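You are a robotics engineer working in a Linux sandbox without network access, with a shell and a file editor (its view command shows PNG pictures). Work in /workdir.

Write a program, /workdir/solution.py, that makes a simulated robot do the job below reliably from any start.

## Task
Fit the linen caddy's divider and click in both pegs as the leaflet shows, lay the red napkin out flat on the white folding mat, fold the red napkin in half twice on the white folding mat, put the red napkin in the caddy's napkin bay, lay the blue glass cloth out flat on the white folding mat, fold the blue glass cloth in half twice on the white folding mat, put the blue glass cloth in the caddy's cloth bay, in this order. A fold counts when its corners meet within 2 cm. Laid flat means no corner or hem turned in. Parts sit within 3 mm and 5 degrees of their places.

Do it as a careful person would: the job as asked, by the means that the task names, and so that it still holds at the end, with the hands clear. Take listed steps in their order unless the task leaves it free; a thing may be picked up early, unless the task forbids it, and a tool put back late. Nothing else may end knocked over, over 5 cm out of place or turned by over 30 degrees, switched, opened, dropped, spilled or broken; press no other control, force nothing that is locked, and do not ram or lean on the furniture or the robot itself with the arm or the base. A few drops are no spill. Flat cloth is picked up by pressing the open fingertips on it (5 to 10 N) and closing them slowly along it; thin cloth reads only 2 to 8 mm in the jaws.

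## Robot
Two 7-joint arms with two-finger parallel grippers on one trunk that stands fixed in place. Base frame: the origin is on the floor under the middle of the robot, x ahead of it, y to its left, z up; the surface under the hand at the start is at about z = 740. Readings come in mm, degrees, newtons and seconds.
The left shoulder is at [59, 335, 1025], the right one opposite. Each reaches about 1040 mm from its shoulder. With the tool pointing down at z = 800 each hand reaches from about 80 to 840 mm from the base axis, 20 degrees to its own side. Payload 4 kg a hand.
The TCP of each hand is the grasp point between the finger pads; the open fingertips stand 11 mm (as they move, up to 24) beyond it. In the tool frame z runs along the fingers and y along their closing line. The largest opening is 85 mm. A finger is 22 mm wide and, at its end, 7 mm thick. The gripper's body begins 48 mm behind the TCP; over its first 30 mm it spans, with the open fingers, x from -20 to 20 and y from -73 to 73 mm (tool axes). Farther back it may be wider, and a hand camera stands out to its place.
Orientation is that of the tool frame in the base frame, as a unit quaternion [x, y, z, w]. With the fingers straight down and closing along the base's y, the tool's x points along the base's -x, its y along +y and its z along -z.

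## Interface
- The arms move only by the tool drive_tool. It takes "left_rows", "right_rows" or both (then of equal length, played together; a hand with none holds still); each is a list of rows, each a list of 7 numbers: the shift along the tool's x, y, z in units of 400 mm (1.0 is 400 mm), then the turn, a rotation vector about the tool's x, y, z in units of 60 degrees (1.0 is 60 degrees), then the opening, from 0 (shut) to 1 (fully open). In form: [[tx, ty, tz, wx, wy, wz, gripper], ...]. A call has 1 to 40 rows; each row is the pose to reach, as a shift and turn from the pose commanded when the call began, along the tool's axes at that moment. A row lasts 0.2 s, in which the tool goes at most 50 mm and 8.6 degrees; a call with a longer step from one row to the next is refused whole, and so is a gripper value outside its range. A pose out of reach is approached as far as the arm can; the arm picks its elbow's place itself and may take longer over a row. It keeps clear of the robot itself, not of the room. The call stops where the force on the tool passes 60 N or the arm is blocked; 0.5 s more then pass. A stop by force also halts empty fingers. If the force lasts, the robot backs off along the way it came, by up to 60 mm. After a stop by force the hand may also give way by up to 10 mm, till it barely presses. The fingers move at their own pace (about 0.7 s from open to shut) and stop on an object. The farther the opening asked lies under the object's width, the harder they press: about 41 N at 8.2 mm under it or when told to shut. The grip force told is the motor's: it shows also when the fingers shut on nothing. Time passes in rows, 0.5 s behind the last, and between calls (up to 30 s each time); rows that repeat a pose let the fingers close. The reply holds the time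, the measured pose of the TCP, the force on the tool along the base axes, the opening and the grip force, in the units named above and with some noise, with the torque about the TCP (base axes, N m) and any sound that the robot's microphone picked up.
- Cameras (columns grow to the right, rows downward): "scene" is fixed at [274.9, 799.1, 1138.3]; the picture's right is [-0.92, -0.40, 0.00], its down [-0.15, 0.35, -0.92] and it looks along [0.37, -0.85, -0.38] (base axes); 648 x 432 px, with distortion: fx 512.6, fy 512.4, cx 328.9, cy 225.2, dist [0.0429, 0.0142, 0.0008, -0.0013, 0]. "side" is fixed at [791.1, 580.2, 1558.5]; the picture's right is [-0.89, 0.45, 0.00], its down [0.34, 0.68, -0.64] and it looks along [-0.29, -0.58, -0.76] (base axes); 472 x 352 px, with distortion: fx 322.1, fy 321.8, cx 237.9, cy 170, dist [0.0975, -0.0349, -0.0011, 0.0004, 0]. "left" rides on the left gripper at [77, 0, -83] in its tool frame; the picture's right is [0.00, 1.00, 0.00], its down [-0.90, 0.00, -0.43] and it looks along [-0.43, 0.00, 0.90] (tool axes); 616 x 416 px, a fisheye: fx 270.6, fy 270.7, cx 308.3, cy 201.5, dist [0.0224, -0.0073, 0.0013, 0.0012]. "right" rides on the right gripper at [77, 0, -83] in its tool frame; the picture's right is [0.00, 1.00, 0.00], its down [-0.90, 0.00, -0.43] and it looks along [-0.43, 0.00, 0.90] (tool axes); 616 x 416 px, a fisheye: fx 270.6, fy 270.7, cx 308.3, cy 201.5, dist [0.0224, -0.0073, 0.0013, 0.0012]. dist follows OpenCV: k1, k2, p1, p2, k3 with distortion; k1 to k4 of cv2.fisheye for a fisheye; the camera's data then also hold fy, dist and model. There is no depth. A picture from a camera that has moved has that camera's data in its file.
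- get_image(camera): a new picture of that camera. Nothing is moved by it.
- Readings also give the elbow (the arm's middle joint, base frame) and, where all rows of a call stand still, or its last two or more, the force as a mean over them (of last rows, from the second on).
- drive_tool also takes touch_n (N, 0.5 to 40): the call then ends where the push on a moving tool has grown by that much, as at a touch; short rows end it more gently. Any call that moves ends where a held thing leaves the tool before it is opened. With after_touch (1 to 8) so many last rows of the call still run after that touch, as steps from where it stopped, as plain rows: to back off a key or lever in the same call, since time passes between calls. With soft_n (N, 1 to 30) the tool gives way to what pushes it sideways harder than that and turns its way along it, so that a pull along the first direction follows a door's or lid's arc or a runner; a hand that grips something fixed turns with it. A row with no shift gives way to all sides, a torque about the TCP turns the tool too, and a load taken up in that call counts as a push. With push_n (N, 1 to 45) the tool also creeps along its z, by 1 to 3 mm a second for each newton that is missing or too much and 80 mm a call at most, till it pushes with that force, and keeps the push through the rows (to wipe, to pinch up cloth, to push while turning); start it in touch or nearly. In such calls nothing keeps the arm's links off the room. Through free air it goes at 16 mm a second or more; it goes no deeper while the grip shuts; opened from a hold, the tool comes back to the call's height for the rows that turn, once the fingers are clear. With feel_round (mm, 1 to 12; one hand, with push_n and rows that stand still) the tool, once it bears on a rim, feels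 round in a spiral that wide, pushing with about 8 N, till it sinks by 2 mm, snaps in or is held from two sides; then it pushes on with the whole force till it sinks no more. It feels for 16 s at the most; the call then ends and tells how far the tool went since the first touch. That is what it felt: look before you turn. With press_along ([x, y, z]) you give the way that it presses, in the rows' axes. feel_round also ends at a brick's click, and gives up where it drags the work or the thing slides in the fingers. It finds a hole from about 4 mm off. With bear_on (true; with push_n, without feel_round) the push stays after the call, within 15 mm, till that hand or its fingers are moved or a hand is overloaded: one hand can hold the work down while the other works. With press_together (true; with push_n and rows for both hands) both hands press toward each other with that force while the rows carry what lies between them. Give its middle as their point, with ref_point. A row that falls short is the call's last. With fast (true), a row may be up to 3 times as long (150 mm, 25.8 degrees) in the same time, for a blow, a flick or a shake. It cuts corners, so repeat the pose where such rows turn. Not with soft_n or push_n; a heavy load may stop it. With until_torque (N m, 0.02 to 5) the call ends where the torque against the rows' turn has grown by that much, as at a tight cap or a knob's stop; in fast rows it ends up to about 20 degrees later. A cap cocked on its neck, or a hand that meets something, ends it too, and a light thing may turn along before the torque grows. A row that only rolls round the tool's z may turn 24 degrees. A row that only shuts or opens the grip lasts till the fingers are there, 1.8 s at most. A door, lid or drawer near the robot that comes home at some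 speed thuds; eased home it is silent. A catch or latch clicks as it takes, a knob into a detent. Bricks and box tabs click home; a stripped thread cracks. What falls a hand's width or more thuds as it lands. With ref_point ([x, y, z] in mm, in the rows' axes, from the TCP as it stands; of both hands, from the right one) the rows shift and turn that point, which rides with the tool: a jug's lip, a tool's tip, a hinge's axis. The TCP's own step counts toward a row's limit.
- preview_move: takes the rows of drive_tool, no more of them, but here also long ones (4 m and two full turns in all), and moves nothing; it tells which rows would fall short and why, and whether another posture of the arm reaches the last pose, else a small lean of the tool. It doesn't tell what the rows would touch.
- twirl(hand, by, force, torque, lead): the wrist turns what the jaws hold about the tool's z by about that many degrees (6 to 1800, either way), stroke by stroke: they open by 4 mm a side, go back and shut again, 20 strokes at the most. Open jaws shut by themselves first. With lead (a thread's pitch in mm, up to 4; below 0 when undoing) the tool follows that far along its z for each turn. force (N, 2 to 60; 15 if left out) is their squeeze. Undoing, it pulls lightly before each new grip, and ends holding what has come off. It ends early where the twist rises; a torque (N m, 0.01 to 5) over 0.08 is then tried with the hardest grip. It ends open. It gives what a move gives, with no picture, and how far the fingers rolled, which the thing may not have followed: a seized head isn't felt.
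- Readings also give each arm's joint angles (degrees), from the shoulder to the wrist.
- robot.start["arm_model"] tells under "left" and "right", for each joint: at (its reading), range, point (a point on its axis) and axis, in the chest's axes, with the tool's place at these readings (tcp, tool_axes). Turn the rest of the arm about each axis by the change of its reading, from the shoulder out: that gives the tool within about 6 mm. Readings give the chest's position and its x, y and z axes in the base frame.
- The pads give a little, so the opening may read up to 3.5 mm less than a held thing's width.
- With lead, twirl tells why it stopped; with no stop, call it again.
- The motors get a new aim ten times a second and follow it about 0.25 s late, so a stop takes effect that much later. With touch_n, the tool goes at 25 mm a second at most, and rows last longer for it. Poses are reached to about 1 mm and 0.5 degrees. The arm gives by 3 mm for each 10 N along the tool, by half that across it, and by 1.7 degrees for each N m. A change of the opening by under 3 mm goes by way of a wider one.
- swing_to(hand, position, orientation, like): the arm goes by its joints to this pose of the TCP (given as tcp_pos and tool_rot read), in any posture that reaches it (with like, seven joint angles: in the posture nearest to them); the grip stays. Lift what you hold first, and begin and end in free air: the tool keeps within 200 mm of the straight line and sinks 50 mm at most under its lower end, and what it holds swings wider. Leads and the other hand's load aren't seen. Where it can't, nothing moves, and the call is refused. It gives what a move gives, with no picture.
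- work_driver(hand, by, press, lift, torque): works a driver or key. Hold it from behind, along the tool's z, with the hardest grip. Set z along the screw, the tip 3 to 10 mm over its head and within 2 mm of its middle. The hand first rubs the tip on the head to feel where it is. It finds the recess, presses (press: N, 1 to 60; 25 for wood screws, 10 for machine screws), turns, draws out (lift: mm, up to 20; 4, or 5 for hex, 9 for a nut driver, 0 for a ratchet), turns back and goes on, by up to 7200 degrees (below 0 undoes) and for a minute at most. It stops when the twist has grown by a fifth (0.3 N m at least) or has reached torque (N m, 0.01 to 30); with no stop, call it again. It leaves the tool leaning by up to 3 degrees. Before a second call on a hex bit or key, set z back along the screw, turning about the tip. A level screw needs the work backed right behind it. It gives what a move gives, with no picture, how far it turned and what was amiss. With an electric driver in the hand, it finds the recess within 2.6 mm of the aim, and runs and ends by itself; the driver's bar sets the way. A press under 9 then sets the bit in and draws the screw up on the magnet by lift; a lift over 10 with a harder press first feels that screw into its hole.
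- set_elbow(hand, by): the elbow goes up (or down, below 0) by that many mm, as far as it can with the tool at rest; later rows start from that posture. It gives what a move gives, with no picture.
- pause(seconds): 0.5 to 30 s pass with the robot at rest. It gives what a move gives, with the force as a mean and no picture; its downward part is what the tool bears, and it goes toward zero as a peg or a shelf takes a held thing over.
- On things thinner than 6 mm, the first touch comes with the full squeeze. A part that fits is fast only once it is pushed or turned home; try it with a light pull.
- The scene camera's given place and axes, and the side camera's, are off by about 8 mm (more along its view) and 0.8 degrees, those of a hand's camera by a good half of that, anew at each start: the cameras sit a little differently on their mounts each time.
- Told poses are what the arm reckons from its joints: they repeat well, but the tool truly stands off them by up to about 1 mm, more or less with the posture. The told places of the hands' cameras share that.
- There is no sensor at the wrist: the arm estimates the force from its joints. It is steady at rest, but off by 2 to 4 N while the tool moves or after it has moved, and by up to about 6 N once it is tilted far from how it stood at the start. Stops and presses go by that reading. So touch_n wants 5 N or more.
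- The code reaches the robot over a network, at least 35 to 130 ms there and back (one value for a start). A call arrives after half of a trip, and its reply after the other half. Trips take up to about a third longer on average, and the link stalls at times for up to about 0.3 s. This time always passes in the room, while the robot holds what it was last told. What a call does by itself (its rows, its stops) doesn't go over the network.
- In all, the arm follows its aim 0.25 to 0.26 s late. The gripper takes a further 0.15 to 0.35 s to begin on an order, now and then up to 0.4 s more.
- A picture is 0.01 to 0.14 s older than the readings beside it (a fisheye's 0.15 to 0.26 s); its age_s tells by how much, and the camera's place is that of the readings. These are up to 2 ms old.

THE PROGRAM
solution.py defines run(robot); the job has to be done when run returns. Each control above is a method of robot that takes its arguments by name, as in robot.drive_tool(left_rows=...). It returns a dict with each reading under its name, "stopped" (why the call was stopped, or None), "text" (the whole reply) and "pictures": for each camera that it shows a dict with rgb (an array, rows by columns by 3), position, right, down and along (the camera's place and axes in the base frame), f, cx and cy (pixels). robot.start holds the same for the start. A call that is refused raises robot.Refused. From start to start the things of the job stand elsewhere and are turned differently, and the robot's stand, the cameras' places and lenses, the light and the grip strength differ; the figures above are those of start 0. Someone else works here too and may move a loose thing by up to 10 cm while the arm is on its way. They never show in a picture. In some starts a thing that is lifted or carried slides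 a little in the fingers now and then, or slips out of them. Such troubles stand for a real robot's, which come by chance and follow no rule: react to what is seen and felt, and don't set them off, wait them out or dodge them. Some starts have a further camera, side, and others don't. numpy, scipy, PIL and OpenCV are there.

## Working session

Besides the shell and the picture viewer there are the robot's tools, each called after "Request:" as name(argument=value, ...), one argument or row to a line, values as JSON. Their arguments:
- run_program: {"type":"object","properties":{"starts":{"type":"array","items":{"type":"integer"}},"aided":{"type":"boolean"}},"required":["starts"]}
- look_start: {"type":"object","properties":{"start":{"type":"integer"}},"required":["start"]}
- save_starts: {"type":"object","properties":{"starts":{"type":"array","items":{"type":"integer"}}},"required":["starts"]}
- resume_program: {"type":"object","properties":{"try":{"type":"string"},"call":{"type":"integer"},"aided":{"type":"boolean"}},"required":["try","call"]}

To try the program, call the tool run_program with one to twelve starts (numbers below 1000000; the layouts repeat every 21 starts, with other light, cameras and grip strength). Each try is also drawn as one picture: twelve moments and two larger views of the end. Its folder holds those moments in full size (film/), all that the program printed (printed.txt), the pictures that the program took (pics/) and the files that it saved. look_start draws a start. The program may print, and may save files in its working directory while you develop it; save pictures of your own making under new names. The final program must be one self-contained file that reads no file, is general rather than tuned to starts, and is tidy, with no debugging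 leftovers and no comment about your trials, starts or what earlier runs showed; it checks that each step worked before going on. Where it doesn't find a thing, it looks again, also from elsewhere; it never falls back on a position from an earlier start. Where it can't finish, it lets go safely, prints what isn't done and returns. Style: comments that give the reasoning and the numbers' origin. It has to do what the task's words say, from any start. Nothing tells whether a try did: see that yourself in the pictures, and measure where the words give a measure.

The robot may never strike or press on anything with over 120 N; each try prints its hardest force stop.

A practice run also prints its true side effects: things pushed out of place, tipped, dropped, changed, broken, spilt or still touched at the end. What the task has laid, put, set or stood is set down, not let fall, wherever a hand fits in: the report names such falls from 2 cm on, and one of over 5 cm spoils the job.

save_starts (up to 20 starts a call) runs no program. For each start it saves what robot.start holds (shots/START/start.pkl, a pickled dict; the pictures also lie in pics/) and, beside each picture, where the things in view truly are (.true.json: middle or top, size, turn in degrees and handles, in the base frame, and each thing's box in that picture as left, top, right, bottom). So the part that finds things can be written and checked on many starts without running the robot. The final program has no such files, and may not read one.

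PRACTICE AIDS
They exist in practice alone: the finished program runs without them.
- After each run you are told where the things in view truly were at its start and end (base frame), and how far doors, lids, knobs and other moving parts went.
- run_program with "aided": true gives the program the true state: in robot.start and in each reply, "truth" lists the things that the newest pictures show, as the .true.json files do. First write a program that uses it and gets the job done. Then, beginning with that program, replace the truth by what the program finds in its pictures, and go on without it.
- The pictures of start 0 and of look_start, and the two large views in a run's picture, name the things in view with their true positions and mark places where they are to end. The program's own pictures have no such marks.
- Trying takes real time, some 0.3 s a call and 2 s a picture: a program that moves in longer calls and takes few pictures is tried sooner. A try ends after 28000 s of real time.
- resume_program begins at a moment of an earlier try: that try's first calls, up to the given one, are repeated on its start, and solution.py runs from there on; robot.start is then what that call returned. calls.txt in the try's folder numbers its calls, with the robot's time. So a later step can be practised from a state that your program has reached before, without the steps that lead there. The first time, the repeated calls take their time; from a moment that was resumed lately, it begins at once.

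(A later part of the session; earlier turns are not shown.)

```bash
cd /workdir; cat src/80_cloth.py src/85_fold.py dev/e29.py
```

```text
# ---------------------------------------------------------------- laying flat

SIDE = {'left': 1, 'right': -1}
STROKE_LEVEL = MAT_TOP + 3  # a millimetre over one layer
TIP_HELD = 14.0  # how much of each hem a pinched corner puts into the jaws


def lifting_courses(bench, grips):
    """From two pinches straight up, then round and over until the cloth hangs across the mat."""
    tips = {h: grip.edge + 0.7 * grip.width * grip.inward for h, grip in grips.items()}
    line, middle = tips['left'] - tips['right'], (tips['left'] + tips['right']) / 2
    swing, courses = wrap(bearing(bench.mat_axes[:, 1]) - bearing(line)), {}
    for hand, grip in grips.items():
        # The closing line turns the short way until it is square to the line between the hands.
        square = unit(np.cross(line, UP))
        ahead = 1 if square @ grip.inward > 0 else -1
        courses[hand] = [pinch_station(bench, grip), Station([at(tips[hand], MAT_TOP + 90)], grip.inward, 0, 0.19)] + [
            Station([at(middle + share * (bench.mat - middle) + SIDE[hand] * turn(UP, share * swing) @ line / 2, MAT_TOP + rise)],
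                    ahead * turn(UP, share * swing) @ square, 0, 0.1, 0, 28 * SIDE[hand] * ahead)
            for share, rise in ((0, 250), (0.5, 310), (1, 320))]
    return courses


def flip_side(grips):
    """1 if the cloth turns over when it is laid away from the robot, -1 if toward it.

    A pinch doubles a tip that lies flat. If the cloth is turned over, that tip ends up on top,
    where a stroke opens it."""
    line = grips['left'].edge - grips['right'].edge
    return np.sign(sum(np.cross(grip.inward, line)[2] for grip in grips.values()))


def pair_plan(bench, grips):
    """Which hand takes which of two grips: cost, grips and poses by hand."""
    best = np.inf, None, None
    for one, other in (grips, grips[::-1]):
        line, taken = one.edge - other.edge, {'left': one, 'right': other}
        if unit(line) @ bench.mat_axes[:, 1] > -0.3:
            # Cameras that face each other need 230 mm between the hands.
            cost, poses = plan(bench, lifting_courses(bench, taken), None if length(line) > 280 else facing_away(taken))
            # Both ways of laying are equally easy on a mat 540 mm out.
            cost += max(0, 0.15 * flip_side(taken) * (bench.mat[0] - 540))
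            if cost < best[0]:
                best = cost, taken, poses
    return best


def stretch(bench, longest):
    """Move the hands apart until the cloth between them is taut. Returns their span."""
    bot, across, zero = bench.bot, bench.mat_axes[:, 1], None
    while True:
        span = length(bot.tips('left') - bot.tips('right')) + 10
        bot.go({h: [(bot.place(h) + SIDE[h] * 5 * across, None, None)] for h in HANDS})
        pull = (bot.force('right') - bot.force('left')) @ across / 2
        # The force reading shifts by a few newtons whenever the arms start to move, so the first step sets its zero.
        zero = pull if zero is None else zero
        print(' %.0f:%.1f' % (span, pull - zero), end='')  #DEV
        if not all(holding(bot, h) for h in HANDS):
            raise Setback('the cloth slid from the fingers')
        if pull - zero > 3 or span > longest:
            return span - 1.2 * (pull - zero) - 2


def curtain(end, way, span, hang):
    """Courses that lay a curtain down along a way. The hem touches first, and from then on it is dragged."""
    courses = {}
    for hand in HANDS:
        outward = SIDE[hand] * np.cross(UP, way) * np.sign(way[0])
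        side, last = np.sign(np.cross(way, outward)[2]), end + span / 2 * outward
        # A corner is let go along its diagonal and well pitched, else its tip keeps standing up.
        courses[hand] = [Station([last - back * way + rise * UP], way, 12, 0.1, 0, 28 * side) for back, rise in (
            (hang + 25, hang + 35), (hang + 20, hang + 8), (hang - 45, hang - 35), (75, 85))] + [
            Station([last - 25 * way + 32 * UP], turn(UP, 35 * side) @ way, 28, 0.25),
            release_station(last + 4 * UP, turn(UP, 45 * side) @ way, 28)]
    return courses


def spread(bench, grips, poses, size, odds):
    """Lift the cloth by two pinches, pull it taut between them and lay it out on the mat."""
    bot = bench.bot
    x, y, _ = bench.mat_axes.T
    pinch(bench, grips, poses, tries=2)
    leans = {h: lean_of(bot.axes(h)) for h in HANDS}
    bot.go({h: poses[h][1:] for h in HANDS}, step=40, rest=1)
    span = stretch(bench, length(size))
    bot.picture('scene'); cloth_probe(bench, 'hanging span %.0f' % span)  #DEV
    misses = np.abs(span + 2 * TIP_HELD - size)
    # The left hand stays 125 mm from the mat's middle at most, which leaves room beside the caddy.
    if misses.min() < 22:
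        hang = size[1 - misses.argmin()] - TIP_HELD
        ahead, aside = hang / 2 - 18, min(-5, 125 - span / 2)
    elif span > size.max():
        hang, ahead, aside = 230, 90, 125 - span / 2
    else:
        # The hem below the likelier corner comes to lie near the mat's middle.
        hang, ahead, aside = size.max(), 130, min((odds['right'] - odds['left']) * span / 3, 115 - span / 2)
    options = []
    for sign in (1, -1):
        courses = curtain(bench.mat + sign * ahead * x + aside * y, sign * x, span, hang)
        cost, poses = plan(bench, courses, {h: (facing_of(bot.axes(h), sign * x),) for h in HANDS}, leans)
        options.append((cost + 40 * (sign != flip_side(grips)), sign * x, poses, {h: courses[h][-1] for h in HANDS}))
    print('  lays', [(round(bearing(o[1])), np.round(o[0]).item()) for o in options], 'flip to', flip_side(grips))  #DEV
    for cost, way, poses, ends in sorted(options, key=lambda option: option[0]):
        if cost < 200 and bot.reaches(poses):
            break
    else:
        raise Setback('the arms would not reach')
    bot.go({h: poses[h][:1] for h in HANDS}, step=35, rest=3)
    bot.go({h: poses[h][1:] for h in HANDS}, step=30)
    heads = [(bot.tips(h), 0.95 if misses.min() < 12 else odds[h]) for h in HANDS]
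    cloth_probe(bench, 'down ' + in_jaws(bench, HANDS)); joints(bench)  #DEV
    release(bench, {h: end.way for h, end in ends.items()}, wipe=15)
    stroke(bench, {h: [at(end.tips[0] + along * end.way, STROKE_LEVEL) for along in (-25, 45)] for h, end in ends.items()})
    return heads, way


def corner_odds(outline, trail):
    """The outline's vertices with the chance that each is a corner of the cloth.

    A crease meets a hem at 90 degrees or more, so a sharper vertex is a corner unless a pinch made
    it. What trails last behind the hands hung lowest, and that is always a corner."""
    vertices, odds = outline.vertices(), []
    for vertex in vertices:
        chance = np.interp(vertex.angle, (95, 115, 150), (0.8, 0.3, 0.05))
        if trail is not None:
            heads, way = trail
            if vertex.point @ way < (outline.rim @ way).min() + 12:
                chance = max(chance, np.interp(vertex.angle, (110, 150), (0.95, 0.5)))
            for head, was in heads:
                if length((vertex.point - head)[:2]) < 45:
                    chance = was * np.interp(vertex.angle, (115, 150), (1, 0.5))
        odds.append(chance)
    return vertices, odds


def promising_pairs(outline, size, trail):
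    """Pairs of vertices for the two hands, as (promise, vertices, their odds of being corners)."""
    pairs = []
    for (a, p), (b, q) in itertools.combinations(zip(*corner_odds(outline, trail)), 2):
        apart = length(a.point - b.point)
        if apart < 105:
            continue
        match = np.interp(min(np.abs(apart + 4 - size)), (14, 35), (1, 0))
        straight = min(outline.waviness(a.index, b.index), outline.waviness(b.index, a.index)) < 16
        # Two neighbouring corners end the search. A corner and a point of its hem bring a neighbour to light.
        neighbours = 0 if apart > size.max() + 20 else 0.35 + 0.4 * match + 0.25 * match * straight
        ending = max(p * q, 0.5 * match * max(p, q)) * neighbours
        opening = max(p, q) * (0.2 + 0.2 * straight + 0.1 * min(apart / 200, 1)) * (apart < size.max() + 20)
        # Taking the same two points again would change little.
        again = trail is not None and all(any(length((v.point - head)[:2]) < 50 for head, _ in trail[0]) for v in (a, b))
        pairs.append(((ending + (1 - ending) * opening) * (0.25 if again else 1), (a, b), (p, q)))
    return pairs


def drag_by_an_edge(bench, outline, trail, missed):
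    """Drag the cloth over the mat by its likeliest corner."""
    options = []
    for vertex, chance in zip(*corner_odds(outline, trail)):
        for hand, veer in itertools.product(HANDS, (0, -30, 30)):
            # A fold springs out of a short pinch.
            grip = Grip(vertex.point, turn(UP, veer) @ vertex.inward, CORNER[0] + 16 * (chance < 0.5), CORNER[1])
            cost, poses = plan(bench, {hand: [pinch_station(bench, grip)]})
            cost += 0.1 * abs(veer) + 25 * (hand == 'left') + 40 * (1 - chance)
            options.append((cost + 30 * sum(length(vertex.point - point) < 25 for point in missed), {hand: grip}, poses, chance))
    _, grips, poses, chance = first_in_reach(bench, options)
    mark(bench, 'drag', list(grips.values()), [chance])  #DEV
    missed += [grip.edge for grip in grips.values()]
    pinch(bench, grips, poses, tries=2)
    head, way = drag(bench, *grips)
    return [(head, chance)], way


def spread_once(bench, outline, size, trail, missed):
    """The most promising move that the arms can make. Returns where the hands let go, and their way.

    `missed` lists the points where a move has failed since the cloth last changed."""
    best = -np.inf, None
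    if length((outline.middle - bench.mat)[:2]) < 200:
        pairs = [(promise * 0.6 ** sum(length(v.point - point) < 25 for v in pair for point in missed), pair, odds)
                 for promise, pair, odds in promising_pairs(outline, size, trail)]
        for promise, pair, odds in sorted(pairs, key=lambda pair: -pair[0])[:6]:
            for veers in [(0, 0)] + list(itertools.product((25, -25), repeat=2)):
                if promise - 0.05 * any(veers) <= max(best[0], 0.12):
                    break
                grips = [Grip(v.point, turn(UP, veer) @ v.inward, *CORNER) for v, veer in zip(pair, veers)]
                cost, taken, poses = pair_plan(bench, grips)
                merit = promise - 0.05 * any(veers) - max(cost - 25, 0) / 150
                if cost < 70 and merit > best[0]:
                    best = merit, (taken, poses, size, dict(zip(HANDS, odds if taken['left'] is grips[0] else odds[::-1])))
    if best[1] is None:
        return drag_by_an_edge(bench, outline, trail, missed)
    mark(bench, 'pair %.2f' % best[0], list(best[1][0].values()), list(best[1][3].values()))  #DEV
    missed += [grip.edge for grip in best[1][0].values()]
    if not hover(bench, *best[1][:2]):
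        raise Setback('the arms would not reach')
    return spread(bench, *best[1])


def flatness(bench, outline, size):
    """None unless the cloth lies open and on the mat; else its corners and how far short of each it ends."""
    if outline.area < 0.88 * size.prod():
        return None
    corners, gaps = outline.corners()
    ends = [outline.nearest(corner) for corner in corners]
    waves = np.array([outline.waviness(ends[k - 1], ends[k]) for k in range(4)])
    sides = length(corners - np.roll(corners, 1, 0))
    short = min((np.tile(wanted, 2) - sides for wanted in (size, size[::-1])), key=lambda short: np.abs(short).sum())
    local = ((corners - bench.mat) @ bench.mat_axes)[:, :2]
    print('  flat? gaps', gaps, 'waves', waves, 'short', short, 'local', local.round().astype(int).tolist())  #DEV
    if gaps.max() < 45 and waves.max() < 30 and short.max() < 17 and np.all(np.abs(local) < MAT_HALF + 3):
        return corners, gaps
    return None


def lay_flat(bench, colour, around):
    """Returns the flat cloth's outline and the way along which it was last laid."""
    size, trail, missed, strokes = CLOTH_SIDES[colour], None, [], 0
    for _ in range(ROUNDS):
        outline = see_cloth(bench, colour, around)
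        flat, around = flatness(bench, outline, size), outline.middle
        # A tip that stands up at 60 degrees falls 9 mm short, one that is turned in 13 mm or more.
        if flat and flat[1].max() < (6, 8, 13)[strokes]:
            return outline, trail and trail[1]
        try:
            if flat and strokes < 2:
                strokes += 1
                for corner, gap in zip(*flat):
                    if gap > 6:
                        outward = unit(corner - flat[0].mean(0))
                        print(' STROKE', (corner - bench.mat)[:2], gap)  #DEV
                        stroke_once(bench, *(at(corner + along * outward, STROKE_LEVEL - strokes + 1) for along in (-2 * gap - 25, 15)))
            else:
                trail = spread_once(bench, outline, size, trail, missed)
                around, missed, strokes = bench.mat, [], 0
        except Setback as trouble:
            print('Laying out the %s cloth: %s.' % (colour, trouble))
            if any(bench.bot.tips(h)[2] > CADDY_RIM + 30 and bench.bot.asked[h] == 0 for h in HANDS):
                trail, missed, around = None, [], bench.mat
            put_down(bench)
    raise Setback("the %s cloth won't lie flat" % colour)


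# ---------------------------------------------------------------- folding

RIDGE = 40.0  # the width of cloth that a pinch from above gathers into a ridge
HEM = (42, 6)  # width and outside of a pinch at a hem


def first_fold(bench, outline, laid):
    """Lift the cloth by its middle line, so that both halves hang alike, and lay it down as a strip
    that points away from the robot. Returns the way from the strip's open side to its crease.

    The half that lies along `laid` has the pinched tips. It goes on top, so that the second fold
    closes over them."""
    bot, y = bench.bot, bench.mat_axes[:, 1]
    corners = outline.corners()[0]
    middles, options = (corners + np.roll(corners, 1, 0)) / 2, []
    for k, sign in itertools.product(range(4), (1, -1)):
        along, way = unit(middles[k] - middles[k - 2]), sign * y
        points = {'left': middles[k] - 40 * along, 'right': middles[k - 2] + 40 * along}
        for inward in (np.cross(UP, along), np.cross(along, UP)):
            swing = wrap(bearing(way) - bearing(inward))
            if along @ y < -0.3 or abs(swing) > 110:
                continue
            grips = {h: Grip(point - RIDGE / 2 * inward, inward, RIDGE, 0) for h, point in points.items()}
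            half = length(middles[k - 1] - middles[k - 3]) / 2
            # The strip's middle goes as near to the robot's as the mat allows.
            end = bench.mat + np.clip(-bench.mat[1], -50, 40) * y + (half / 2 - RIDGE / 2) * way
            hang, middle, courses = half - RIDGE / 2, (middles[k] + middles[k - 2]) / 2, {}
            for hand, point in points.items():
                def station(centre, share, rise, pitch=0):
                    turned = turn(UP, share * swing)
                    return Station([at(centre + turned @ (point - middle), MAT_TOP + rise)], turned @ inward, pitch, 0.3)
                above = end - (hang + 45) * way
                courses[hand] = [pinch_station(bench, grips[hand]), station(middle, 0, 0.6 * hang)] + [
                    station(middle + share * (above - middle), share, hang + 45) for share in np.linspace(0, 1, 5)] + [
                    station(end - back * way, 1, rise, 5) for back, rise in ((hang + 40, hang + 5), (hang - 25, hang - 35), (40, 40))]
                courses[hand].append(release_station(station(end, 1, 7).tips[0], way, wipe=25))
            cost, poses = plan(bench, courses, facing_away(grips))
            options.append((cost + (0 if laid is None else 15 * (1 + laid @ inward)), grips, poses, way))
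    print('  fold 1 options', [(np.round(o[0]).item(), round(bearing(o[1]['left'].inward)), round(bearing(o[3]))) for o in options], 'laid', laid)  #DEV
    _, grips, poses, way = first_in_reach(bench, options)
    mark(bench, 'fold 1', list(grips.values()), [])  #DEV
    pinch(bench, grips, poses)
    bot.go({h: poses[h][1:3] for h in HANDS}, step=25)
    cloth_probe(bench, 'hanging')  #DEV
    bot.go({h: poses[h][3:7] for h in HANDS}, step=25, rest=2)
    bot.go({h: poses[h][7:] for h in HANDS}, step=22, rest=1)
    cloth_probe(bench, 'down')  #DEV
    release(bench, {h: way for h in HANDS}, wipe=25)
    return way


def hem_grip(outline, corner, other, along, width=HEM[0]):
    """A pinch on the edge between two corners, `along` mm from the first."""
    way = unit(other - corner)
    inward = np.cross(UP, way) * np.sign(np.cross(UP, way) @ (outline.middle - corner))
    offsets = outline.rim - corner - along * way
    # The outer finger has to clear whatever sticks out most across its width.
    near = (np.abs(offsets @ way) < 13) & (np.abs(offsets @ inward) < 30)
    return Grip(corner + along * way + min(offsets[near] @ inward, default=0) * inward, inward, width, HEM[1])


def second_fold(bench, outline, creased):
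    """Carry one end of the strip over to the other. `creased` points from its open side to its crease.

    Returns the way that the end went."""
    bot, x = bench.bot, bench.mat_axes[:, 0]
    corners, options = outline.corners()[0], []

    def end_of(way):
        """The strip's corners at one end, that of the open side first."""
        return sorted(sorted(corners, key=lambda corner: corner @ way)[2:], key=lambda corner: corner @ creased)

    for way in (x, -x):
        (loose, spine), (goal, goal_spine) = end_of(-way), end_of(way)
        grips = [hem_grip(outline, loose, spine, along) for along in (P['from_corner'], length(spine - loose) - 30)]
        across, goal_across = unit(spine - loose), unit(goal_spine - goal)
        back = np.cross(UP, goal_across) * np.sign(np.cross(goal_across, UP) @ way)
        grips, courses = dict(zip(HANDS, sorted(grips, key=lambda grip: -grip.edge[1]))), {}
        for hand, grip in grips.items():
            # The pinched point goes where it lies in the mirror image, seen from the corners that have to meet.
            start = at(anchor(grip), MAT_TOP)
            end = at(goal + (start - loose) @ across * goal_across + ((start - loose) @ grip.inward + P['short']) * back, MAT_TOP + P['drop'])
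            # The arc stays a tenth inside the half circle about the crease, so the lower half isn't lifted.
            arc = [Station([start + (end - start) * s + 0.45 * length(end - start) * np.sin(np.pi * s) ** 0.8 * UP],
                           turn(UP, s * wrap(bearing(-back) - bearing(grip.inward))) @ grip.inward, (P['pitch'] + 4) * s - 4, 0.3)
                   for s in np.arange(1, 8) / 8]
            courses[hand] = [pinch_station(bench, grip)] + arc + [release_station(end, -back, P['pitch'])]
        cost, poses = plan(bench, courses, facing_away(grips))
        # An outer finger that lands beside the mat catches on its edge.
        over = max(abs((grip.edge - (grip.outside + 2) * grip.inward - bench.mat) @ x) - MAT_HALF[0] for grip in grips.values())
        options.append((cost + 20 * max(over, 0), grips, poses, -back, {h: course[-1].tips[0] for h, course in courses.items()}))
    print('  fold 2 options', [(np.round(o[0]).item(), round(bearing(o[3]))) for o in options])  #DEV
    _, grips, poses, way, ends = first_in_reach(bench, options)
    mark(bench, 'fold 2', list(grips.values()), [])  #DEV
    pinch(bench, grips, poses)
    cloth_probe(bench, 'pinched')  #DEV
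    bot.go({h: poses[h][1:] for h in HANDS}, step=22, rest=1)
    bot.picture('scene'); cloth_probe(bench, 'over pitch %s' % [round(np.degrees(np.arcsin(-bot.axes(h)[:, 2] @ way))) for h in HANDS])  #DEV
    release(bench, {h: way for h in HANDS}, wipe=15)
    cloth_probe(bench, 'released')  #DEV
    stroke(bench, {h: [at(end + along * way, MAT_TOP + P['stroke']) for along in (-20, 50)] for h, end in ends.items()})
    return way


def stow(bench, colour, outline, folded, creased):
    """Take the packet next to its four corners, which keeps them together, and draw it over a wall into its bay."""
    bot, caddy = bench.bot, bench.caddy
    corners = outline.corners()[0]
    k, options = int(np.argmax(corners @ (folded - creased))), []
    if P['stow'] == 'corner':
        grips = [Grip(corners[k], unit(outline.middle - corners[k]), 54, 5)]
    elif P['stow'] == 'side':
        grips = [hem_grip(outline, corners[k], corners[(k + step) % 4], 35, 46) for step in (1, -1)]
    else:
        j = int(np.argmax(corners @ (-folded - creased)))
        grips = [hem_grip(outline, corners[j], corners[k - 2], length(corners[j] - corners[k - 2]) / 2, 46)]
    for grip, quarter in itertools.product(grips, range(4)):
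        way = heading(bearing(caddy.x) + 90 * quarter + 45 * (P['stow'] == 'corner'))
        # Laid the way it was pinched, the packet turns over.
        offset = outline.middle - anchor(grip)
        hang = max((corners - anchor(grip)) @ grip.inward)
        end = caddy.bay(colour) + (offset @ grip.inward - 3) * way - offset @ np.cross(UP, grip.inward) * np.cross(UP, way)
        course = [Station([end - back * way + rise * UP], way, 10, 0.2) for back, rise in (
            (150, hang + 70), (125, hang + 15), (60, 70), (25, 30))] + [release_station(end + 14 * UP, way, 10, wipe=14)]
        lift = [pinch_station(bench, grip), Station([at(anchor(grip) + 20 * grip.inward, MAT_TOP + 80)], grip.inward, 0, 0.3),
                Station([at(anchor(grip) + 40 * grip.inward, MAT_TOP + hang + 75)], grip.inward, 0, 0.2)]
        cost, poses = plan(bench, {'left': lift + course})
        # Behind the bay there should be a plain wall, not the divider or a peg.
        cost += 25 * max(0, -way @ caddy.y) + 15 * max(0, way @ unit(caddy.bay(colour) - caddy.middle))
        options.append((cost, {'left': grip}, poses, way))
    print('  stow options', [(np.round(o[0]).item(), round(bearing(o[1]['left'].inward)), round(bearing(o[3]))) for o in options])  #DEV
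    _, grips, poses, way = first_in_reach(bench, options)
    mark(bench, 'stow', list(grips.values()), [])  #DEV
    pinch(bench, grips, poses)
    cloth_probe(bench, 'pinched')  #DEV
    bot.go({'left': poses['left'][1:4]}, step=25, rest=2)
    bot.picture('scene'); cloth_probe(bench, 'above bay')  #DEV
    bot.go({'left': poses['left'][4:]}, step=18, rest=1)
    cloth_probe(bench, 'down')  #DEV
    release(bench, {'left': way}, wipe=14)


def do_cloth(bench, colour):
    bench.colour = colour  #DEV
    outline, laid = lay_flat(bench, colour, bench.on_mat(0, -350))
    checkpoint(bench, 'flat')  #DEV
    creased = first_fold(bench, outline, laid)
    outline = see_cloth(bench, colour, bench.mat)
    report(bench, 'ONCE', outline)  #DEV
    folded = second_fold(bench, outline, creased)
    outline = see_cloth(bench, colour, outline.middle)
    report(bench, 'TWICE', outline)  #DEV
    stow(bench, colour, outline, folded, creased)
    outline = see_cloth(bench, colour, bench.caddy.bay(colour))
    report(bench, 'STOWED', outline)  #DEV
ROUNDS = 8
def run(robot):
    bench=Bench(robot); bench.survey()
    t=truth(bench.bot,'parts holder') or [x for x in robot.start['truth'] if x['name']=='caddy divider'][0]; c=np.array(t['centre']); a=heading(t['yaw'])
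    if t['name']!='parts holder': c=c-[17,0,0]
    bench.holder=[(c-75*a,c+75*a,35,HOLDER_TOP),(c+[17,0,0]-94*a,c+[17,0,0]+94*a,12,804)]
    n=START(); k=n//21
    P.update(stow=('side','corner','spine')[k%3], from_corner=(30,16)[k//2%2])
    colour='blue' if k%2 else 'red'
    print(colour,P)
    try: do_cloth(bench,colour)
    except Setback as e: print('SETBACK',e)
    checkpoint(bench,'end')
```

```bash
cd /workdir; for s in 3 29 83; do echo "=== $s"; grep -v '^   q\|^ [0-9]*:\|mount' runs/034_start$s/log.txt | cut -c1-230; done
```

```text
=== 3
empty {'left': 0.0, 'right': 0.0}
mat [447.  -35.2 742.   -0.2   0.   90. ] 0.74
sockets 0.51 [388.3 365.3 780. ] [588.5 364.3 780. ] 1
red {'from_corner': 30, 'short': 3, 'drop': 10, 'pitch': 20, 'stroke': 10, 'stow': 'side'}
LOOK 1 red area 0.25 box [162.3 186.3] whole True
  TRUTH  t=42 [[-27, -304, -1], [-124, -212, -1], [-130, -256, -1], [-55, -340, -1]] open 0.25 top 71 d [133, 44, 112, 45, 113, 145]
 MOVE drag [0.8] [(3, 55)]
  pinched {'r': (7.5, 0, 5)} None  r:c3[-34, -10, -3]
LOOK 2 red area 0.38 box [249.3 178.7] whole False
  TRUTH  t=67 [[-9, -118, 0], [102, 10, 1], [-22, 44, 2], [-52, -150, 1]] open 0.41 top 38 d [170, 129, 197, 53, 163, 223]
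LOOK 3 red area 0.41 box [282.4 177.4] whole True
  TRUTH  t=70 [[-9, -118, 0], [102, 10, 1], [-22, 44, 2], [-52, -150, 1]] open 0.41 top 38 d [170, 129, 197, 53, 163, 223]
 MOVE pair 0.69 [0.95, 0.8] [(2, 11), (3, 89)]
  pinched {'l': (2.3, 0, 6), 'r': (8.1, -4, 9)} None  l:c2[9, -6, -2] r:c3[-50, -39, -5]
  lays [(0, 8.0), (180, 80.0)] flip to 1.0
  TRUTH down  l:c2[7, -7, -7] r:c3[22, 62, -31] t=96 [[-21, -126, 2], [-71, 33, 1], [107, 126, 6], [54, -113, 10]] open 0.55 top 27 d [167, 201, 245, 77, 284, 193]
LOOK 4 red area 0.61 box [245.2 307.1] whole False
  TRUTH  t=111 [[-21, -144, 1], [-71, 33, 1], [145, 163, 15], [57, -109, 10]] open 0.6 top 21 d [184, 253, 286, 86, 350, 192]
LOOK 5 red area 0.61 box [245.5 308. ] whole True
  TRUTH  t=114 [[-21, -144, 1], [-71, 33, 1], [145, 163, 15], [57, -109, 10]] open 0.6 top 21 d [184, 253, 286, 86, 350, 192]
 MOVE pair 0.67 [0.91, 0.8] [(1, 0), (3, 95)]
  pinched {'l': (2.0, 0, 8), 'r': (3.2, 0, 6)} None  l:c1[-1, 0, 1] r:c3[-35, -52, 8]
  lays [(0, 8.0), (180, 75.0)] flip to 1.0
  TRUTH down  l:c1[2, 1, 1] r:c3[1, 34, -28] t=145 [[-1, -103, 4], [91, 122, 10], [-124, -23, 4], [58, -160, 0]] open 0.57 top 37 d [244, 260, 228, 82, 146, 285]
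LOOK 6 red area 0.62 box [279.5 282.6] whole False
  TRUTH  t=160 [[2, -112, 10], [111, 114, 14], [-122, -23, 4], [58, -159, 1]] open 0.62 top 20 d [251, 271, 226, 73, 153, 279]
LOOK 7 red area 0.61 box [279.5 282. ] whole True
  TRUTH  t=163 [[2, -112, 10], [111, 114, 14], [-122, -23, 4], [58, -159, 1]] open 0.62 top 20 d [251, 271, 226, 73, 153, 279]
 MOVE pair 0.88 [0.87, 0.95] [(1, 10), (2, 4)]
  pinched {'l': (2.3, 0, 8), 'r': (2.3, 0, 8)} None  l:c1[4, 1, 16] r:c2[0, 2, -1]
  lays [(0, 8.0), (180, 75.0)] flip to 1.0
  TRUTH down  l:c1[-15, 0, 10] r:c2[-8, 10, -4] t=205 [[-141, 107, 1], [103, 115, 18], [87, -153, 12], [-166, -143, 1]] open 0.87 top 27 d [245, 269, 254, 252, 347, 374]
travel: an arm is wound up
LOOK 8 red area 0.89 box [288.  296.5] whole False
  TRUTH  t=234 [[-148, 98, 1], [120, 99, 1], [117, -175, 11], [-151, -154, 1]] open 0.89 top 24 d [269, 275, 270, 253, 382, 372]
LOOK 9 red area 0.91 box [297.5 287.7] whole True
  TRUTH  t=237 [[-148, 98, 1], [120, 99, 1], [117, -175, 11], [-151, -154, 1]] open 0.89 top 24 d [269, 275, 270, 253, 382, 372]
  flat? gaps [17.3  4.1  1.5  0.8] waves [ 9.3 24.5  7.5 11.4] short [21.9 -2.6  7.5 28.3] local [[-161, -178], [132, -181], [114, 101], [-147, 90]]
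 MOVE pair 0.80 [0.95, 0.95] [(0, 4), (3, 6)]
  pinched {'l': (2.9, -8, 8), 'r': (2.0, -20, 6)} None  l:c0[-7, 0, -2] r:c3[5, 0, -2]
  lays [(0, 11.0), (180, 68.0)] flip to 1.0
  TRUTH down  l:c0[-13, -1, -3] r:c3[4, 0, -2] t=262 [[128, 112, 5], [-125, 113, 9], [-125, -147, 1], [114, -133, 9]] open 0.9 top 31 d [254, 261, 240, 246, 363, 344]
LOOK 10 red area 0.97 box [305.2 296.3] whole True
  TRUTH  t=276 [[145, 114, 21], [-123, 116, 10], [-124, -145, 1], [124, -132, 8]] open 0.94 top 21 d [269, 262, 249, 248, 375, 351]
  flat? gaps [ 2.9 19.3  0.2  3.3] waves [12.  25.2 13.3  5.7] short [12.   1.8  4.9 23.4] local [[-135, -154], [153, -164], [151, 122], [-115, 123]]
 MOVE pair 0.81 [0.77, 0.95] [(1, 1), (2, 11)]
  pinched {'l': (2.3, 8, 8), 'r': (8.4, -16, 7)} None  l:c1[3, 0, 6] r:c2[7, 3, -1]
LOOK 11 red area 0.54 box [323.9 210.7] whole False
  TRUTH  t=318 [[6, -50, 20], [-25, -225, 11], [-102, 9, 7], [31, 81, 8]] open 0.56 top 52 d [178, 247, 152, 134, 125, 312]
LOOK 12 red area 0.57 box [279.4 256.6] whole True
  TRUTH  t=321 [[6, -50, 20], [-25, -225, 11], [-102, 9, 7], [31, 81, 8]] open 0.56 top 52 d [178, 247, 152, 134, 125, 312]
 MOVE pair 0.37 [0.72, 0.54] [(3, 36), (3, 91)]
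  pinched {'l': (2.9, 0, 9), 'r': (8.4, -12, 6)} None  l:c3[-13, 0, -1] r:c3[-86, -15, -21]
  lays [(0, 41.0), (180, 29.0)] flip to -1.0
  TRUTH down  l:c3[-15, -1, -4] r:c0[53, -77, -31] t=345 [[-44, -14, 2], [100, -30, 7], [34, 61, 3], [-138, 40, 13]] open 0.34 top 46 d [145, 113, 174, 109, 109, 249]
LOOK 13 red area 0.42 box [260.2 163.3] whole True
  TRUTH  t=359 [[-87, -12, 5], [92, -23, 8], [26, 59, 9], [-161, 41, 7]] open 0.41 top 45 d [180, 106, 188, 91, 134, 262]
 MOVE pair 0.53 [0.6, 0.83] [(3, 28), (1, 20)]
  pinched {'l': (3.5, 8, 5), 'r': (2.3, 0, 6)} None  l:c3[-15, -1, 0] r:c1[16, 0, 9]
  lays [(0, 51.0), (180, 35.0)] flip to -1.0
  TRUTH down  l:c3[15, -10, -3] r:c1[15, 0, 8] t=394 [[-29, -74, 15], [-79, -246, 14], [43, -50, 1], [-94, 107, 8]] open 0.38 top 29 d [179, 231, 209, 193, 78, 354]
SETBACK the red cloth won't lie flat
CHECKPOINT end t 402.6 real 1016 cpu 12
=== 29
empty {'left': 0.0, 'right': 0.0}
mat [498.7 -85.1 742.    0.    0.   90. ] 0.68
sockets 0.57 [439.5 313.9 780. ] [638.9 314.  780. ] 2
blue {'from_corner': 30, 'short': 3, 'drop': 10, 'pitch': 20, 'stroke': 10, 'stow': 'corner'}
LOOK 1 blue area 0.22 box [174.2 151. ] whole True
  TRUTH  t=40 [[22, -425, 1], [62, -488, -1], [144, -478, -1], [78, -404, -1]] open 0.23 top 79 d [74, 82, 99, 59, 133, 85]
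 MOVE drag [0.77] [(1, 13)]
  pinched {'r': (3.5, 0, 8)} None  r:c1[-11, 6, -3]
LOOK 2 blue area 0.38 box [130.9 280.3] whole False
  TRUTH  t=67 [[3, -193, 20], [-35, -218, 1], [17, 36, 2], [-16, 52, 1]] open 0.4 top 33 d [50, 260, 37, 247, 231, 271]
LOOK 3 blue area 0.41 box [131.4 307.6] whole True
  TRUTH  t=69 [[3, -193, 20], [-35, -218, 1], [17, 36, 2], [-16, 52, 1]] open 0.4 top 33 d [50, 260, 37, 247, 231, 271]
 MOVE pair 0.77 [0.95, 0.6] [(3, 76), (1, 22)]
  pinched {'l': (3.1, 0, 8), 'r': (3.9, -4, 7)} None  l:c3[36, 33, -2] r:c1[11, 0, 3]
  lays [(0, 13.0), (-180, 69.0)] flip to 1.0
  TRUTH down  l:c3[34, -39, -8] r:c0[35, 3, -11] t=93 [[76, -160, 1], [91, -177, 28], [0, 86, 1], [54, 121, 16]] open 0.36 top 32 d [35, 280, 66, 283, 258, 301]
LOOK 4 blue area 0.47 box [164.  316.9] whole True
  TRUTH  t=108 [[105, -197, -1], [126, -198, 4], [-2, 79, 1], [69, 86, 12]] open 0.45 top 23 d [21, 306, 73, 286, 297, 290]
 MOVE pair 0.69 [0.95, 0.8] [(2, 2), (0, 6)]
  pinched {'l': (2.3, 0, 7), 'r': (3.5, 0, 7)} None  l:c2[0, 0, 0] r:c0[-1, 1, 2]
  lays [(0, 13.0), (-180, 70.0)] flip to 1.0
  TRUTH down  l:c2[-2, -1, 0] r:c0[-1, 1, 2] t=132 [[107, -154, 12], [106, -161, 17], [106, 122, 9], [-56, 14, 11]] open 0.44 top 40 d [8, 284, 195, 235, 277, 239]
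LOOK 5 blue area 0.51 box [200.1 316.8] whole True
  TRUTH  t=146 [[150, -180, 7], [137, -183, 12], [123, 114, 17], [-56, 14, 11]] open 0.5 top 44 d [14, 298, 206, 284, 296, 277]
 MOVE pair 0.85 [0.91, 0.8] [(2, 6), (0, 3)]
  pinched {'l': (2.3, 0, 8), 'r': (2.7, 0, 6)} None  l:c2[-4, 1, 17] r:c0[-7, -1, 17]
  lays [(0, 53.0), (-180, 22.0)] flip to -1.0
  TRUTH down  l:c2[-3, -1, 17] r:c0[-9, 0, 17] t=170 [[-112, -153, 28], [-104, -163, 29], [-110, 126, 28], [65, 29, 3]] open 0.52 top 30 d [12, 290, 202, 256, 280, 258]
LOOK 6 blue area 0.59 box [319.1 218. ] whole True
  TRUTH  t=183 [[-124, -161, 16], [-129, -157, 1], [-137, 151, 1], [65, 29, 4]] open 0.57 top 32 d [16, 309, 236, 269, 313, 270]
 MOVE pair 0.73 [0.87, 0.95] [(3, 14), (0, 0)]
  pinched {'l': (2.3, 0, 6), 'r': (5.9, -8, 7)} None  l:c3[12, 0, 1] r:c1[-4, 11, -3]
  lays [(0, 54.0), (-180, 52.0)] flip to -1.0
  TRUTH down  l:c3[12, 0, 1] r:c0[-12, 0, 7] t=209 [[-96, -145, 10], [104, -145, 16], [137, 146, 10], [-98, 132, 13]] open 0.89 top 28 d [201, 293, 236, 278, 374, 344]
LOOK 7 blue area 0.96 box [315.9 272.9] whole True
  TRUTH  t=221 [[-108, -150, 1], [104, -145, 16], [136, 146, 11], [-122, 145, 22]] open 0.92 top 22 d [213, 293, 259, 297, 385, 369]
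  flat? gaps [1.8 8.1 1.2 7.9] waves [10.2 17.1 13.  14.2] short [18.  20.5 -6.7 -9.8] local [[-131, -130], [110, -159], [137, 149], [-136, 155]]
 MOVE pair 0.91 [0.87, 0.95] [(3, 10), (2, 2)]
  pinched {'l': (2.3, 0, 9), 'r': (2.0, 0, 6)} None  l:c3[4, 0, 22] r:c2[-2, 0, 17]
  lays [(0, 49.0), (-180, 18.0)] flip to -1.0
  TRUTH down  l:c3[4, 1, 24] r:c2[-1, -1, 17] t=258 [[16, 68, 7], [60, -9, 1], [-125, -134, 26], [-122, 129, 34]] open 0.46 top 41 d [89, 225, 264, 154, 248, 232]
LOOK 8 blue area 0.48 box [204.5 267.1] whole True
  TRUTH  t=272 [[26, 107, 29], [60, -9, 1], [-87, -113, 4], [-153, 132, 1]] open 0.46 top 31 d [125, 180, 254, 183, 249, 256]
 MOVE pair 0.69 [0.8, 0.95] [(0, 9), (2, 28)]
  pinched {'l': (3.1, 0, 7), 'r': (3.9, -4, 6)} None  l:c0[-4, 0, 34] r:c2[23, 1, 4]
  lays [(0, 52.0), (-180, 25.0)] flip to -1.0
  TRUTH down  l:c0[-4, 0, 33] r:c2[20, -3, -2] t=304 [[-85, 122, 42], [27, -42, 1], [-71, -217, 9], [-81, -41, 1]] open 0.33 top 42 d [204, 201, 176, 169, 341, 109]
LOOK 9 blue None
  TRUTH  t=317 [[-14, 620, 199], [83, 543, -1], [18, 389, -1], [2, 478, -1]] open 0.31 top 199 d [235, 167, 90, 245, 307, 103]
LOOK 10 blue None
  TRUTH  t=321 [[-15, 619, 200], [83, 543, -1], [18, 389, -1], [2, 478, -1]] open 0.31 top 200 d [236, 167, 90, 246, 307, 103]
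LOOK 11 blue None
  TRUTH  t=325 [[-15, 619, 200], [83, 543, -1], [18, 389, -1], [2, 478, -1]] open 0.31 top 200 d [236, 167, 90, 246, 307, 103]
LOOK 12 blue None
  TRUTH  t=328 [[109, 654, 10], [84, 543, -1], [19, 390, -1], [2, 478, -1]] open 0.37 top 44 d [114, 166, 89, 206, 279, 104]
LOOK 13 blue None
  TRUTH  t=332 [[109, 654, 10], [84, 543, -1], [19, 390, -1], [2, 478, -1]] open 0.37 top 44 d [114, 166, 89, 206, 279, 104]
SETBACK the blue cloth is not to be seen
CHECKPOINT end t 331.9 real 945 cpu 12
=== 83
empty {'left': 0.0, 'right': 0.0}
mat [ 496.1 -133.3  742.     0.1    0.    90. ] 0.65
sockets 0.57 [434.9 264.7 780. ] [634.7 264.8 780. ] 4
blue {'from_corner': 16, 'short': 3, 'drop': 10, 'pitch': 20, 'stroke': 10, 'stow': 'side'}
LOOK 1 blue area 0.22 box [174.2 151.5] whole True
  TRUTH  t=41 [[24, -427, 1], [64, -490, -1], [146, -480, -1], [80, -406, -1]] open 0.23 top 79 d [74, 82, 99, 59, 133, 85]
 MOVE drag [0.76] [(1, 9)]
  pinched {'r': (3.9, 0, 7)} None  r:c1[-7, 9, -3]
LOOK 2 blue area 0.38 box [309.5 135.7] whole False
  TRUTH  t=68 [[-6, -185, 1], [-29, -227, -1], [29, 30, 2], [-30, 24, 1]] open 0.39 top 39 d [47, 264, 60, 211, 218, 252]
LOOK 3 blue area 0.40 box [308.9 136. ] whole True
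  TRUTH  t=71 [[-6, -185, 1], [-29, -227, -1], [29, 30, 2], [-30, 24, 1]] open 0.39 top 39 d [47, 264, 60, 211, 218, 252]
 MOVE pair 0.81 [0.95, 0.67] [(3, 59), (1, 27)]
  pinched {'l': (3.6, 0, 10), 'r': (8.1, 0, 7)} None  l:c3[-6, 25, -3] r:c1[16, 11, -5]
  lays [(0, 14.0), (-180, 66.0)] flip to 1.0
  TRUTH down  l:c3[36, -45, -8] r:c0[20, 28, -23] t=94 [[65, -134, 4], [87, -186, 18], [-18, 98, 4], [49, 112, 13]] open 0.4 top 35 d [58, 304, 70, 247, 247, 301]
LOOK 4 blue area 0.49 box [148.9 338.6] whole True
  TRUTH  t=114 [[119, -209, 2], [84, -190, 16], [-7, 101, 2], [43, 62, 18]] open 0.47 top 30 d [42, 306, 66, 282, 335, 256]
 MOVE pair 0.72 [0.95, 0.11] [(3, 112), (0, 44)]
  pinched {'l': (2.3, 0, 7), 'r': (8.1, 0, 6)} None  l:c3[-15, 74, 14] r:c0[37, 1, -1]
  lays [(0, 53.0), (-180, 16.0)] flip to -1.0
  TRUTH down  l:c3[40, -65, -29] r:c0[34, -4, -11] t=139 [[-59, -198, -1], [74, -149, 1], [29, 140, 10], [-55, 50, 1]] open 0.65 top 29 d [142, 293, 124, 249, 350, 238]
LOOK 5 blue area 0.72 box [220.9 338. ] whole False
  TRUTH  t=153 [[-110, -222, 8], [74, -149, 1], [27, 141, 10], [-54, 52, 1]] open 0.71 top 17 d [199, 294, 121, 280, 389, 239]
LOOK 6 blue area 0.72 box [220.3 345.2] whole False
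  TRUTH  t=155 [[-110, -222, 8], [74, -149, 1], [27, 141, 10], [-54, 52, 1]] open 0.71 top 17 d [199, 294, 121, 280, 389, 239]
LOOK 7 blue area 0.73 box [220.6 347.2] whole False
  TRUTH  t=158 [[-110, -222, 8], [74, -149, 1], [27, 141, 10], [-54, 52, 1]] open 0.71 top 17 d [199, 294, 121, 280, 389, 239]
 MOVE pair 0.86 [0.77, 0.95] [(2, 1), (1, 2)]
  pinched {'l': (2.1, 0, 7), 'r': (2.9, 0, 6)} None  l:c2[-1, 0, 20] r:c1[-1, 0, -1]
  lays [(0, 54.0), (-180, 43.0)] flip to -1.0
  TRUTH down  l:c2[-9, 0, 18] r:c1[1, 0, -1] t=183 [[133, -187, 5], [-106, -158, 6], [-109, 134, 30], [124, 99, 1]] open 0.89 top 30 d [241, 293, 238, 287, 404, 346]
LOOK 8 blue area 1.00 box [275.9 321.4] whole True
  TRUTH  t=196 [[133, -188, 5], [-117, -168, 14], [-145, 128, 8], [124, 99, 1]] open 0.96 top 17 d [251, 298, 271, 288, 422, 361]
  flat? gaps [4.4 7.2 0.7 5.2] waves [17.1  8.9 11.9  6. ] short [-0.3  2.8 -6.2  8.6] local [[-139, 127], [-137, -173], [132, -184], [124, 110]]
 MOVE pair 0.92 [0.89, 0.95] [(3, 2), (0, 5)]
  pinched {'l': (2.9, 0, 6), 'r': (0.0, 0, 6)} None  l:c3[1, 0, -1] r:c0[-1, 18, 0]
  pinched {'r': (0.0, 0, 7)} None  r:c0[-3, 32, -2]
Laying out the blue cloth: the fingers missed the cloth.
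LOOK 9 blue area 1.00 box [275.  321.9] whole True
  TRUTH  t=232 [[134, -190, 0], [-116, -167, 14], [-144, 128, 8], [109, 93, 1]] open 0.96 top 16 d [252, 297, 256, 285, 423, 345]
  flat? gaps [ 3.9  7.8  1.9 10.6] waves [20.2  9.3 10.4  8.6] short [ 1.2  3.5 -6.   6.7] local [[-139, 126], [-138, -173], [131, -185], [122, 111]]
 MOVE pair 0.68 [0.95, 0.09] [(2, 2), (3, 26)]
  pinched {'l': (2.3, 0, 7), 'r': (2.9, 4, 6)} None  l:c2[0, 0, 7] r:c3[23, 3, -3]
  lays [(0, 66.0), (-180, 24.0)] flip to -1.0
  TRUTH down  l:c2[-2, 0, 13] r:c3[24, 1, -1] t=266 [[137, -71, 4], [42, 136, 3], [-127, 114, 24], [-108, -131, 5]] open 0.7 top 31 d [228, 172, 247, 253, 324, 307]
LOOK 10 blue area 0.82 box [300.1 273.5] whole False
  TRUTH  t=280 [[137, -71, 4], [42, 136, 3], [-138, 97, 17], [-137, -152, 21]] open 0.78 top 32 d [228, 185, 250, 287, 323, 340]
LOOK 11 blue area 0.81 box [299.4 273.9] whole True
  TRUTH  t=282 [[137, -71, 4], [42, 136, 3], [-138, 97, 17], [-137, -152, 21]] open 0.78 top 32 d [228, 185, 250, 287, 323, 340]
 MOVE pair 0.90 [0.95, 0.95] [(0, 4), (3, 7)]
  pinched {'l': (2.3, 16, 6), 'r': (8.3, -8, 6)} None  l:c0[10, 0, 14] r:c3[12, -3, 8]
  lays [(0, 51.0), (-180, 57.0)] flip to -1.0
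  TRUTH down  l:c0[-3, 0, 12] r:c3[8, 0, 8] t=311 [[102, 131, 20], [-136, 102, 1], [-131, -197, 7], [114, -169, 17]] open 0.95 top 22 d [241, 300, 247, 301, 403, 370]
LOOK 12 blue area 1.00 box [278.  320.1] whole False
  TRUTH  t=324 [[128, 124, 4], [-136, 102, 1], [-127, -200, 7], [125, -167, 8]] open 0.98 top 11 d [265, 303, 255, 292, 413, 376]
LOOK 13 blue area 1.01 box [278.1 320.8] whole True
  TRUTH  t=327 [[128, 124, 4], [-136, 102, 1], [-127, -200, 7], [125, -167, 8]] open 0.98 top 11 d [265, 303, 255, 292, 413, 376]
  flat? gaps [ 1.7  6.1 11.4  2.5] waves [ 9.9 12.1 15.   9.9] short [-0.1  3.  -4.9 -2.1] local [[-138, 103], [-134, -197], [133, -186], [124, 119]]
 MOVE pair 0.95 [0.95, 0.95] [(1, 2), (0, 3)]
  pinched {'l': (2.3, 0, 8), 'r': (2.1, -4, 6)} None  l:c1[0, 1, 1] r:c0[5, 0, 7]
  lays [(0, 52.0), (-180, 27.0)] flip to -1.0
  TRUTH down  l:c1[4, 1, -1] r:c0[8, 0, 8] t=364 [[-121, -140, 17], [-124, 124, 7], [23, 48, 12], [75, -17, 1]] open 0.56 top 28 d [265, 166, 84, 232, 238, 245]
SETBACK the blue cloth won't lie flat
CHECKPOINT end t 372.9 real 957 cpu 13
```

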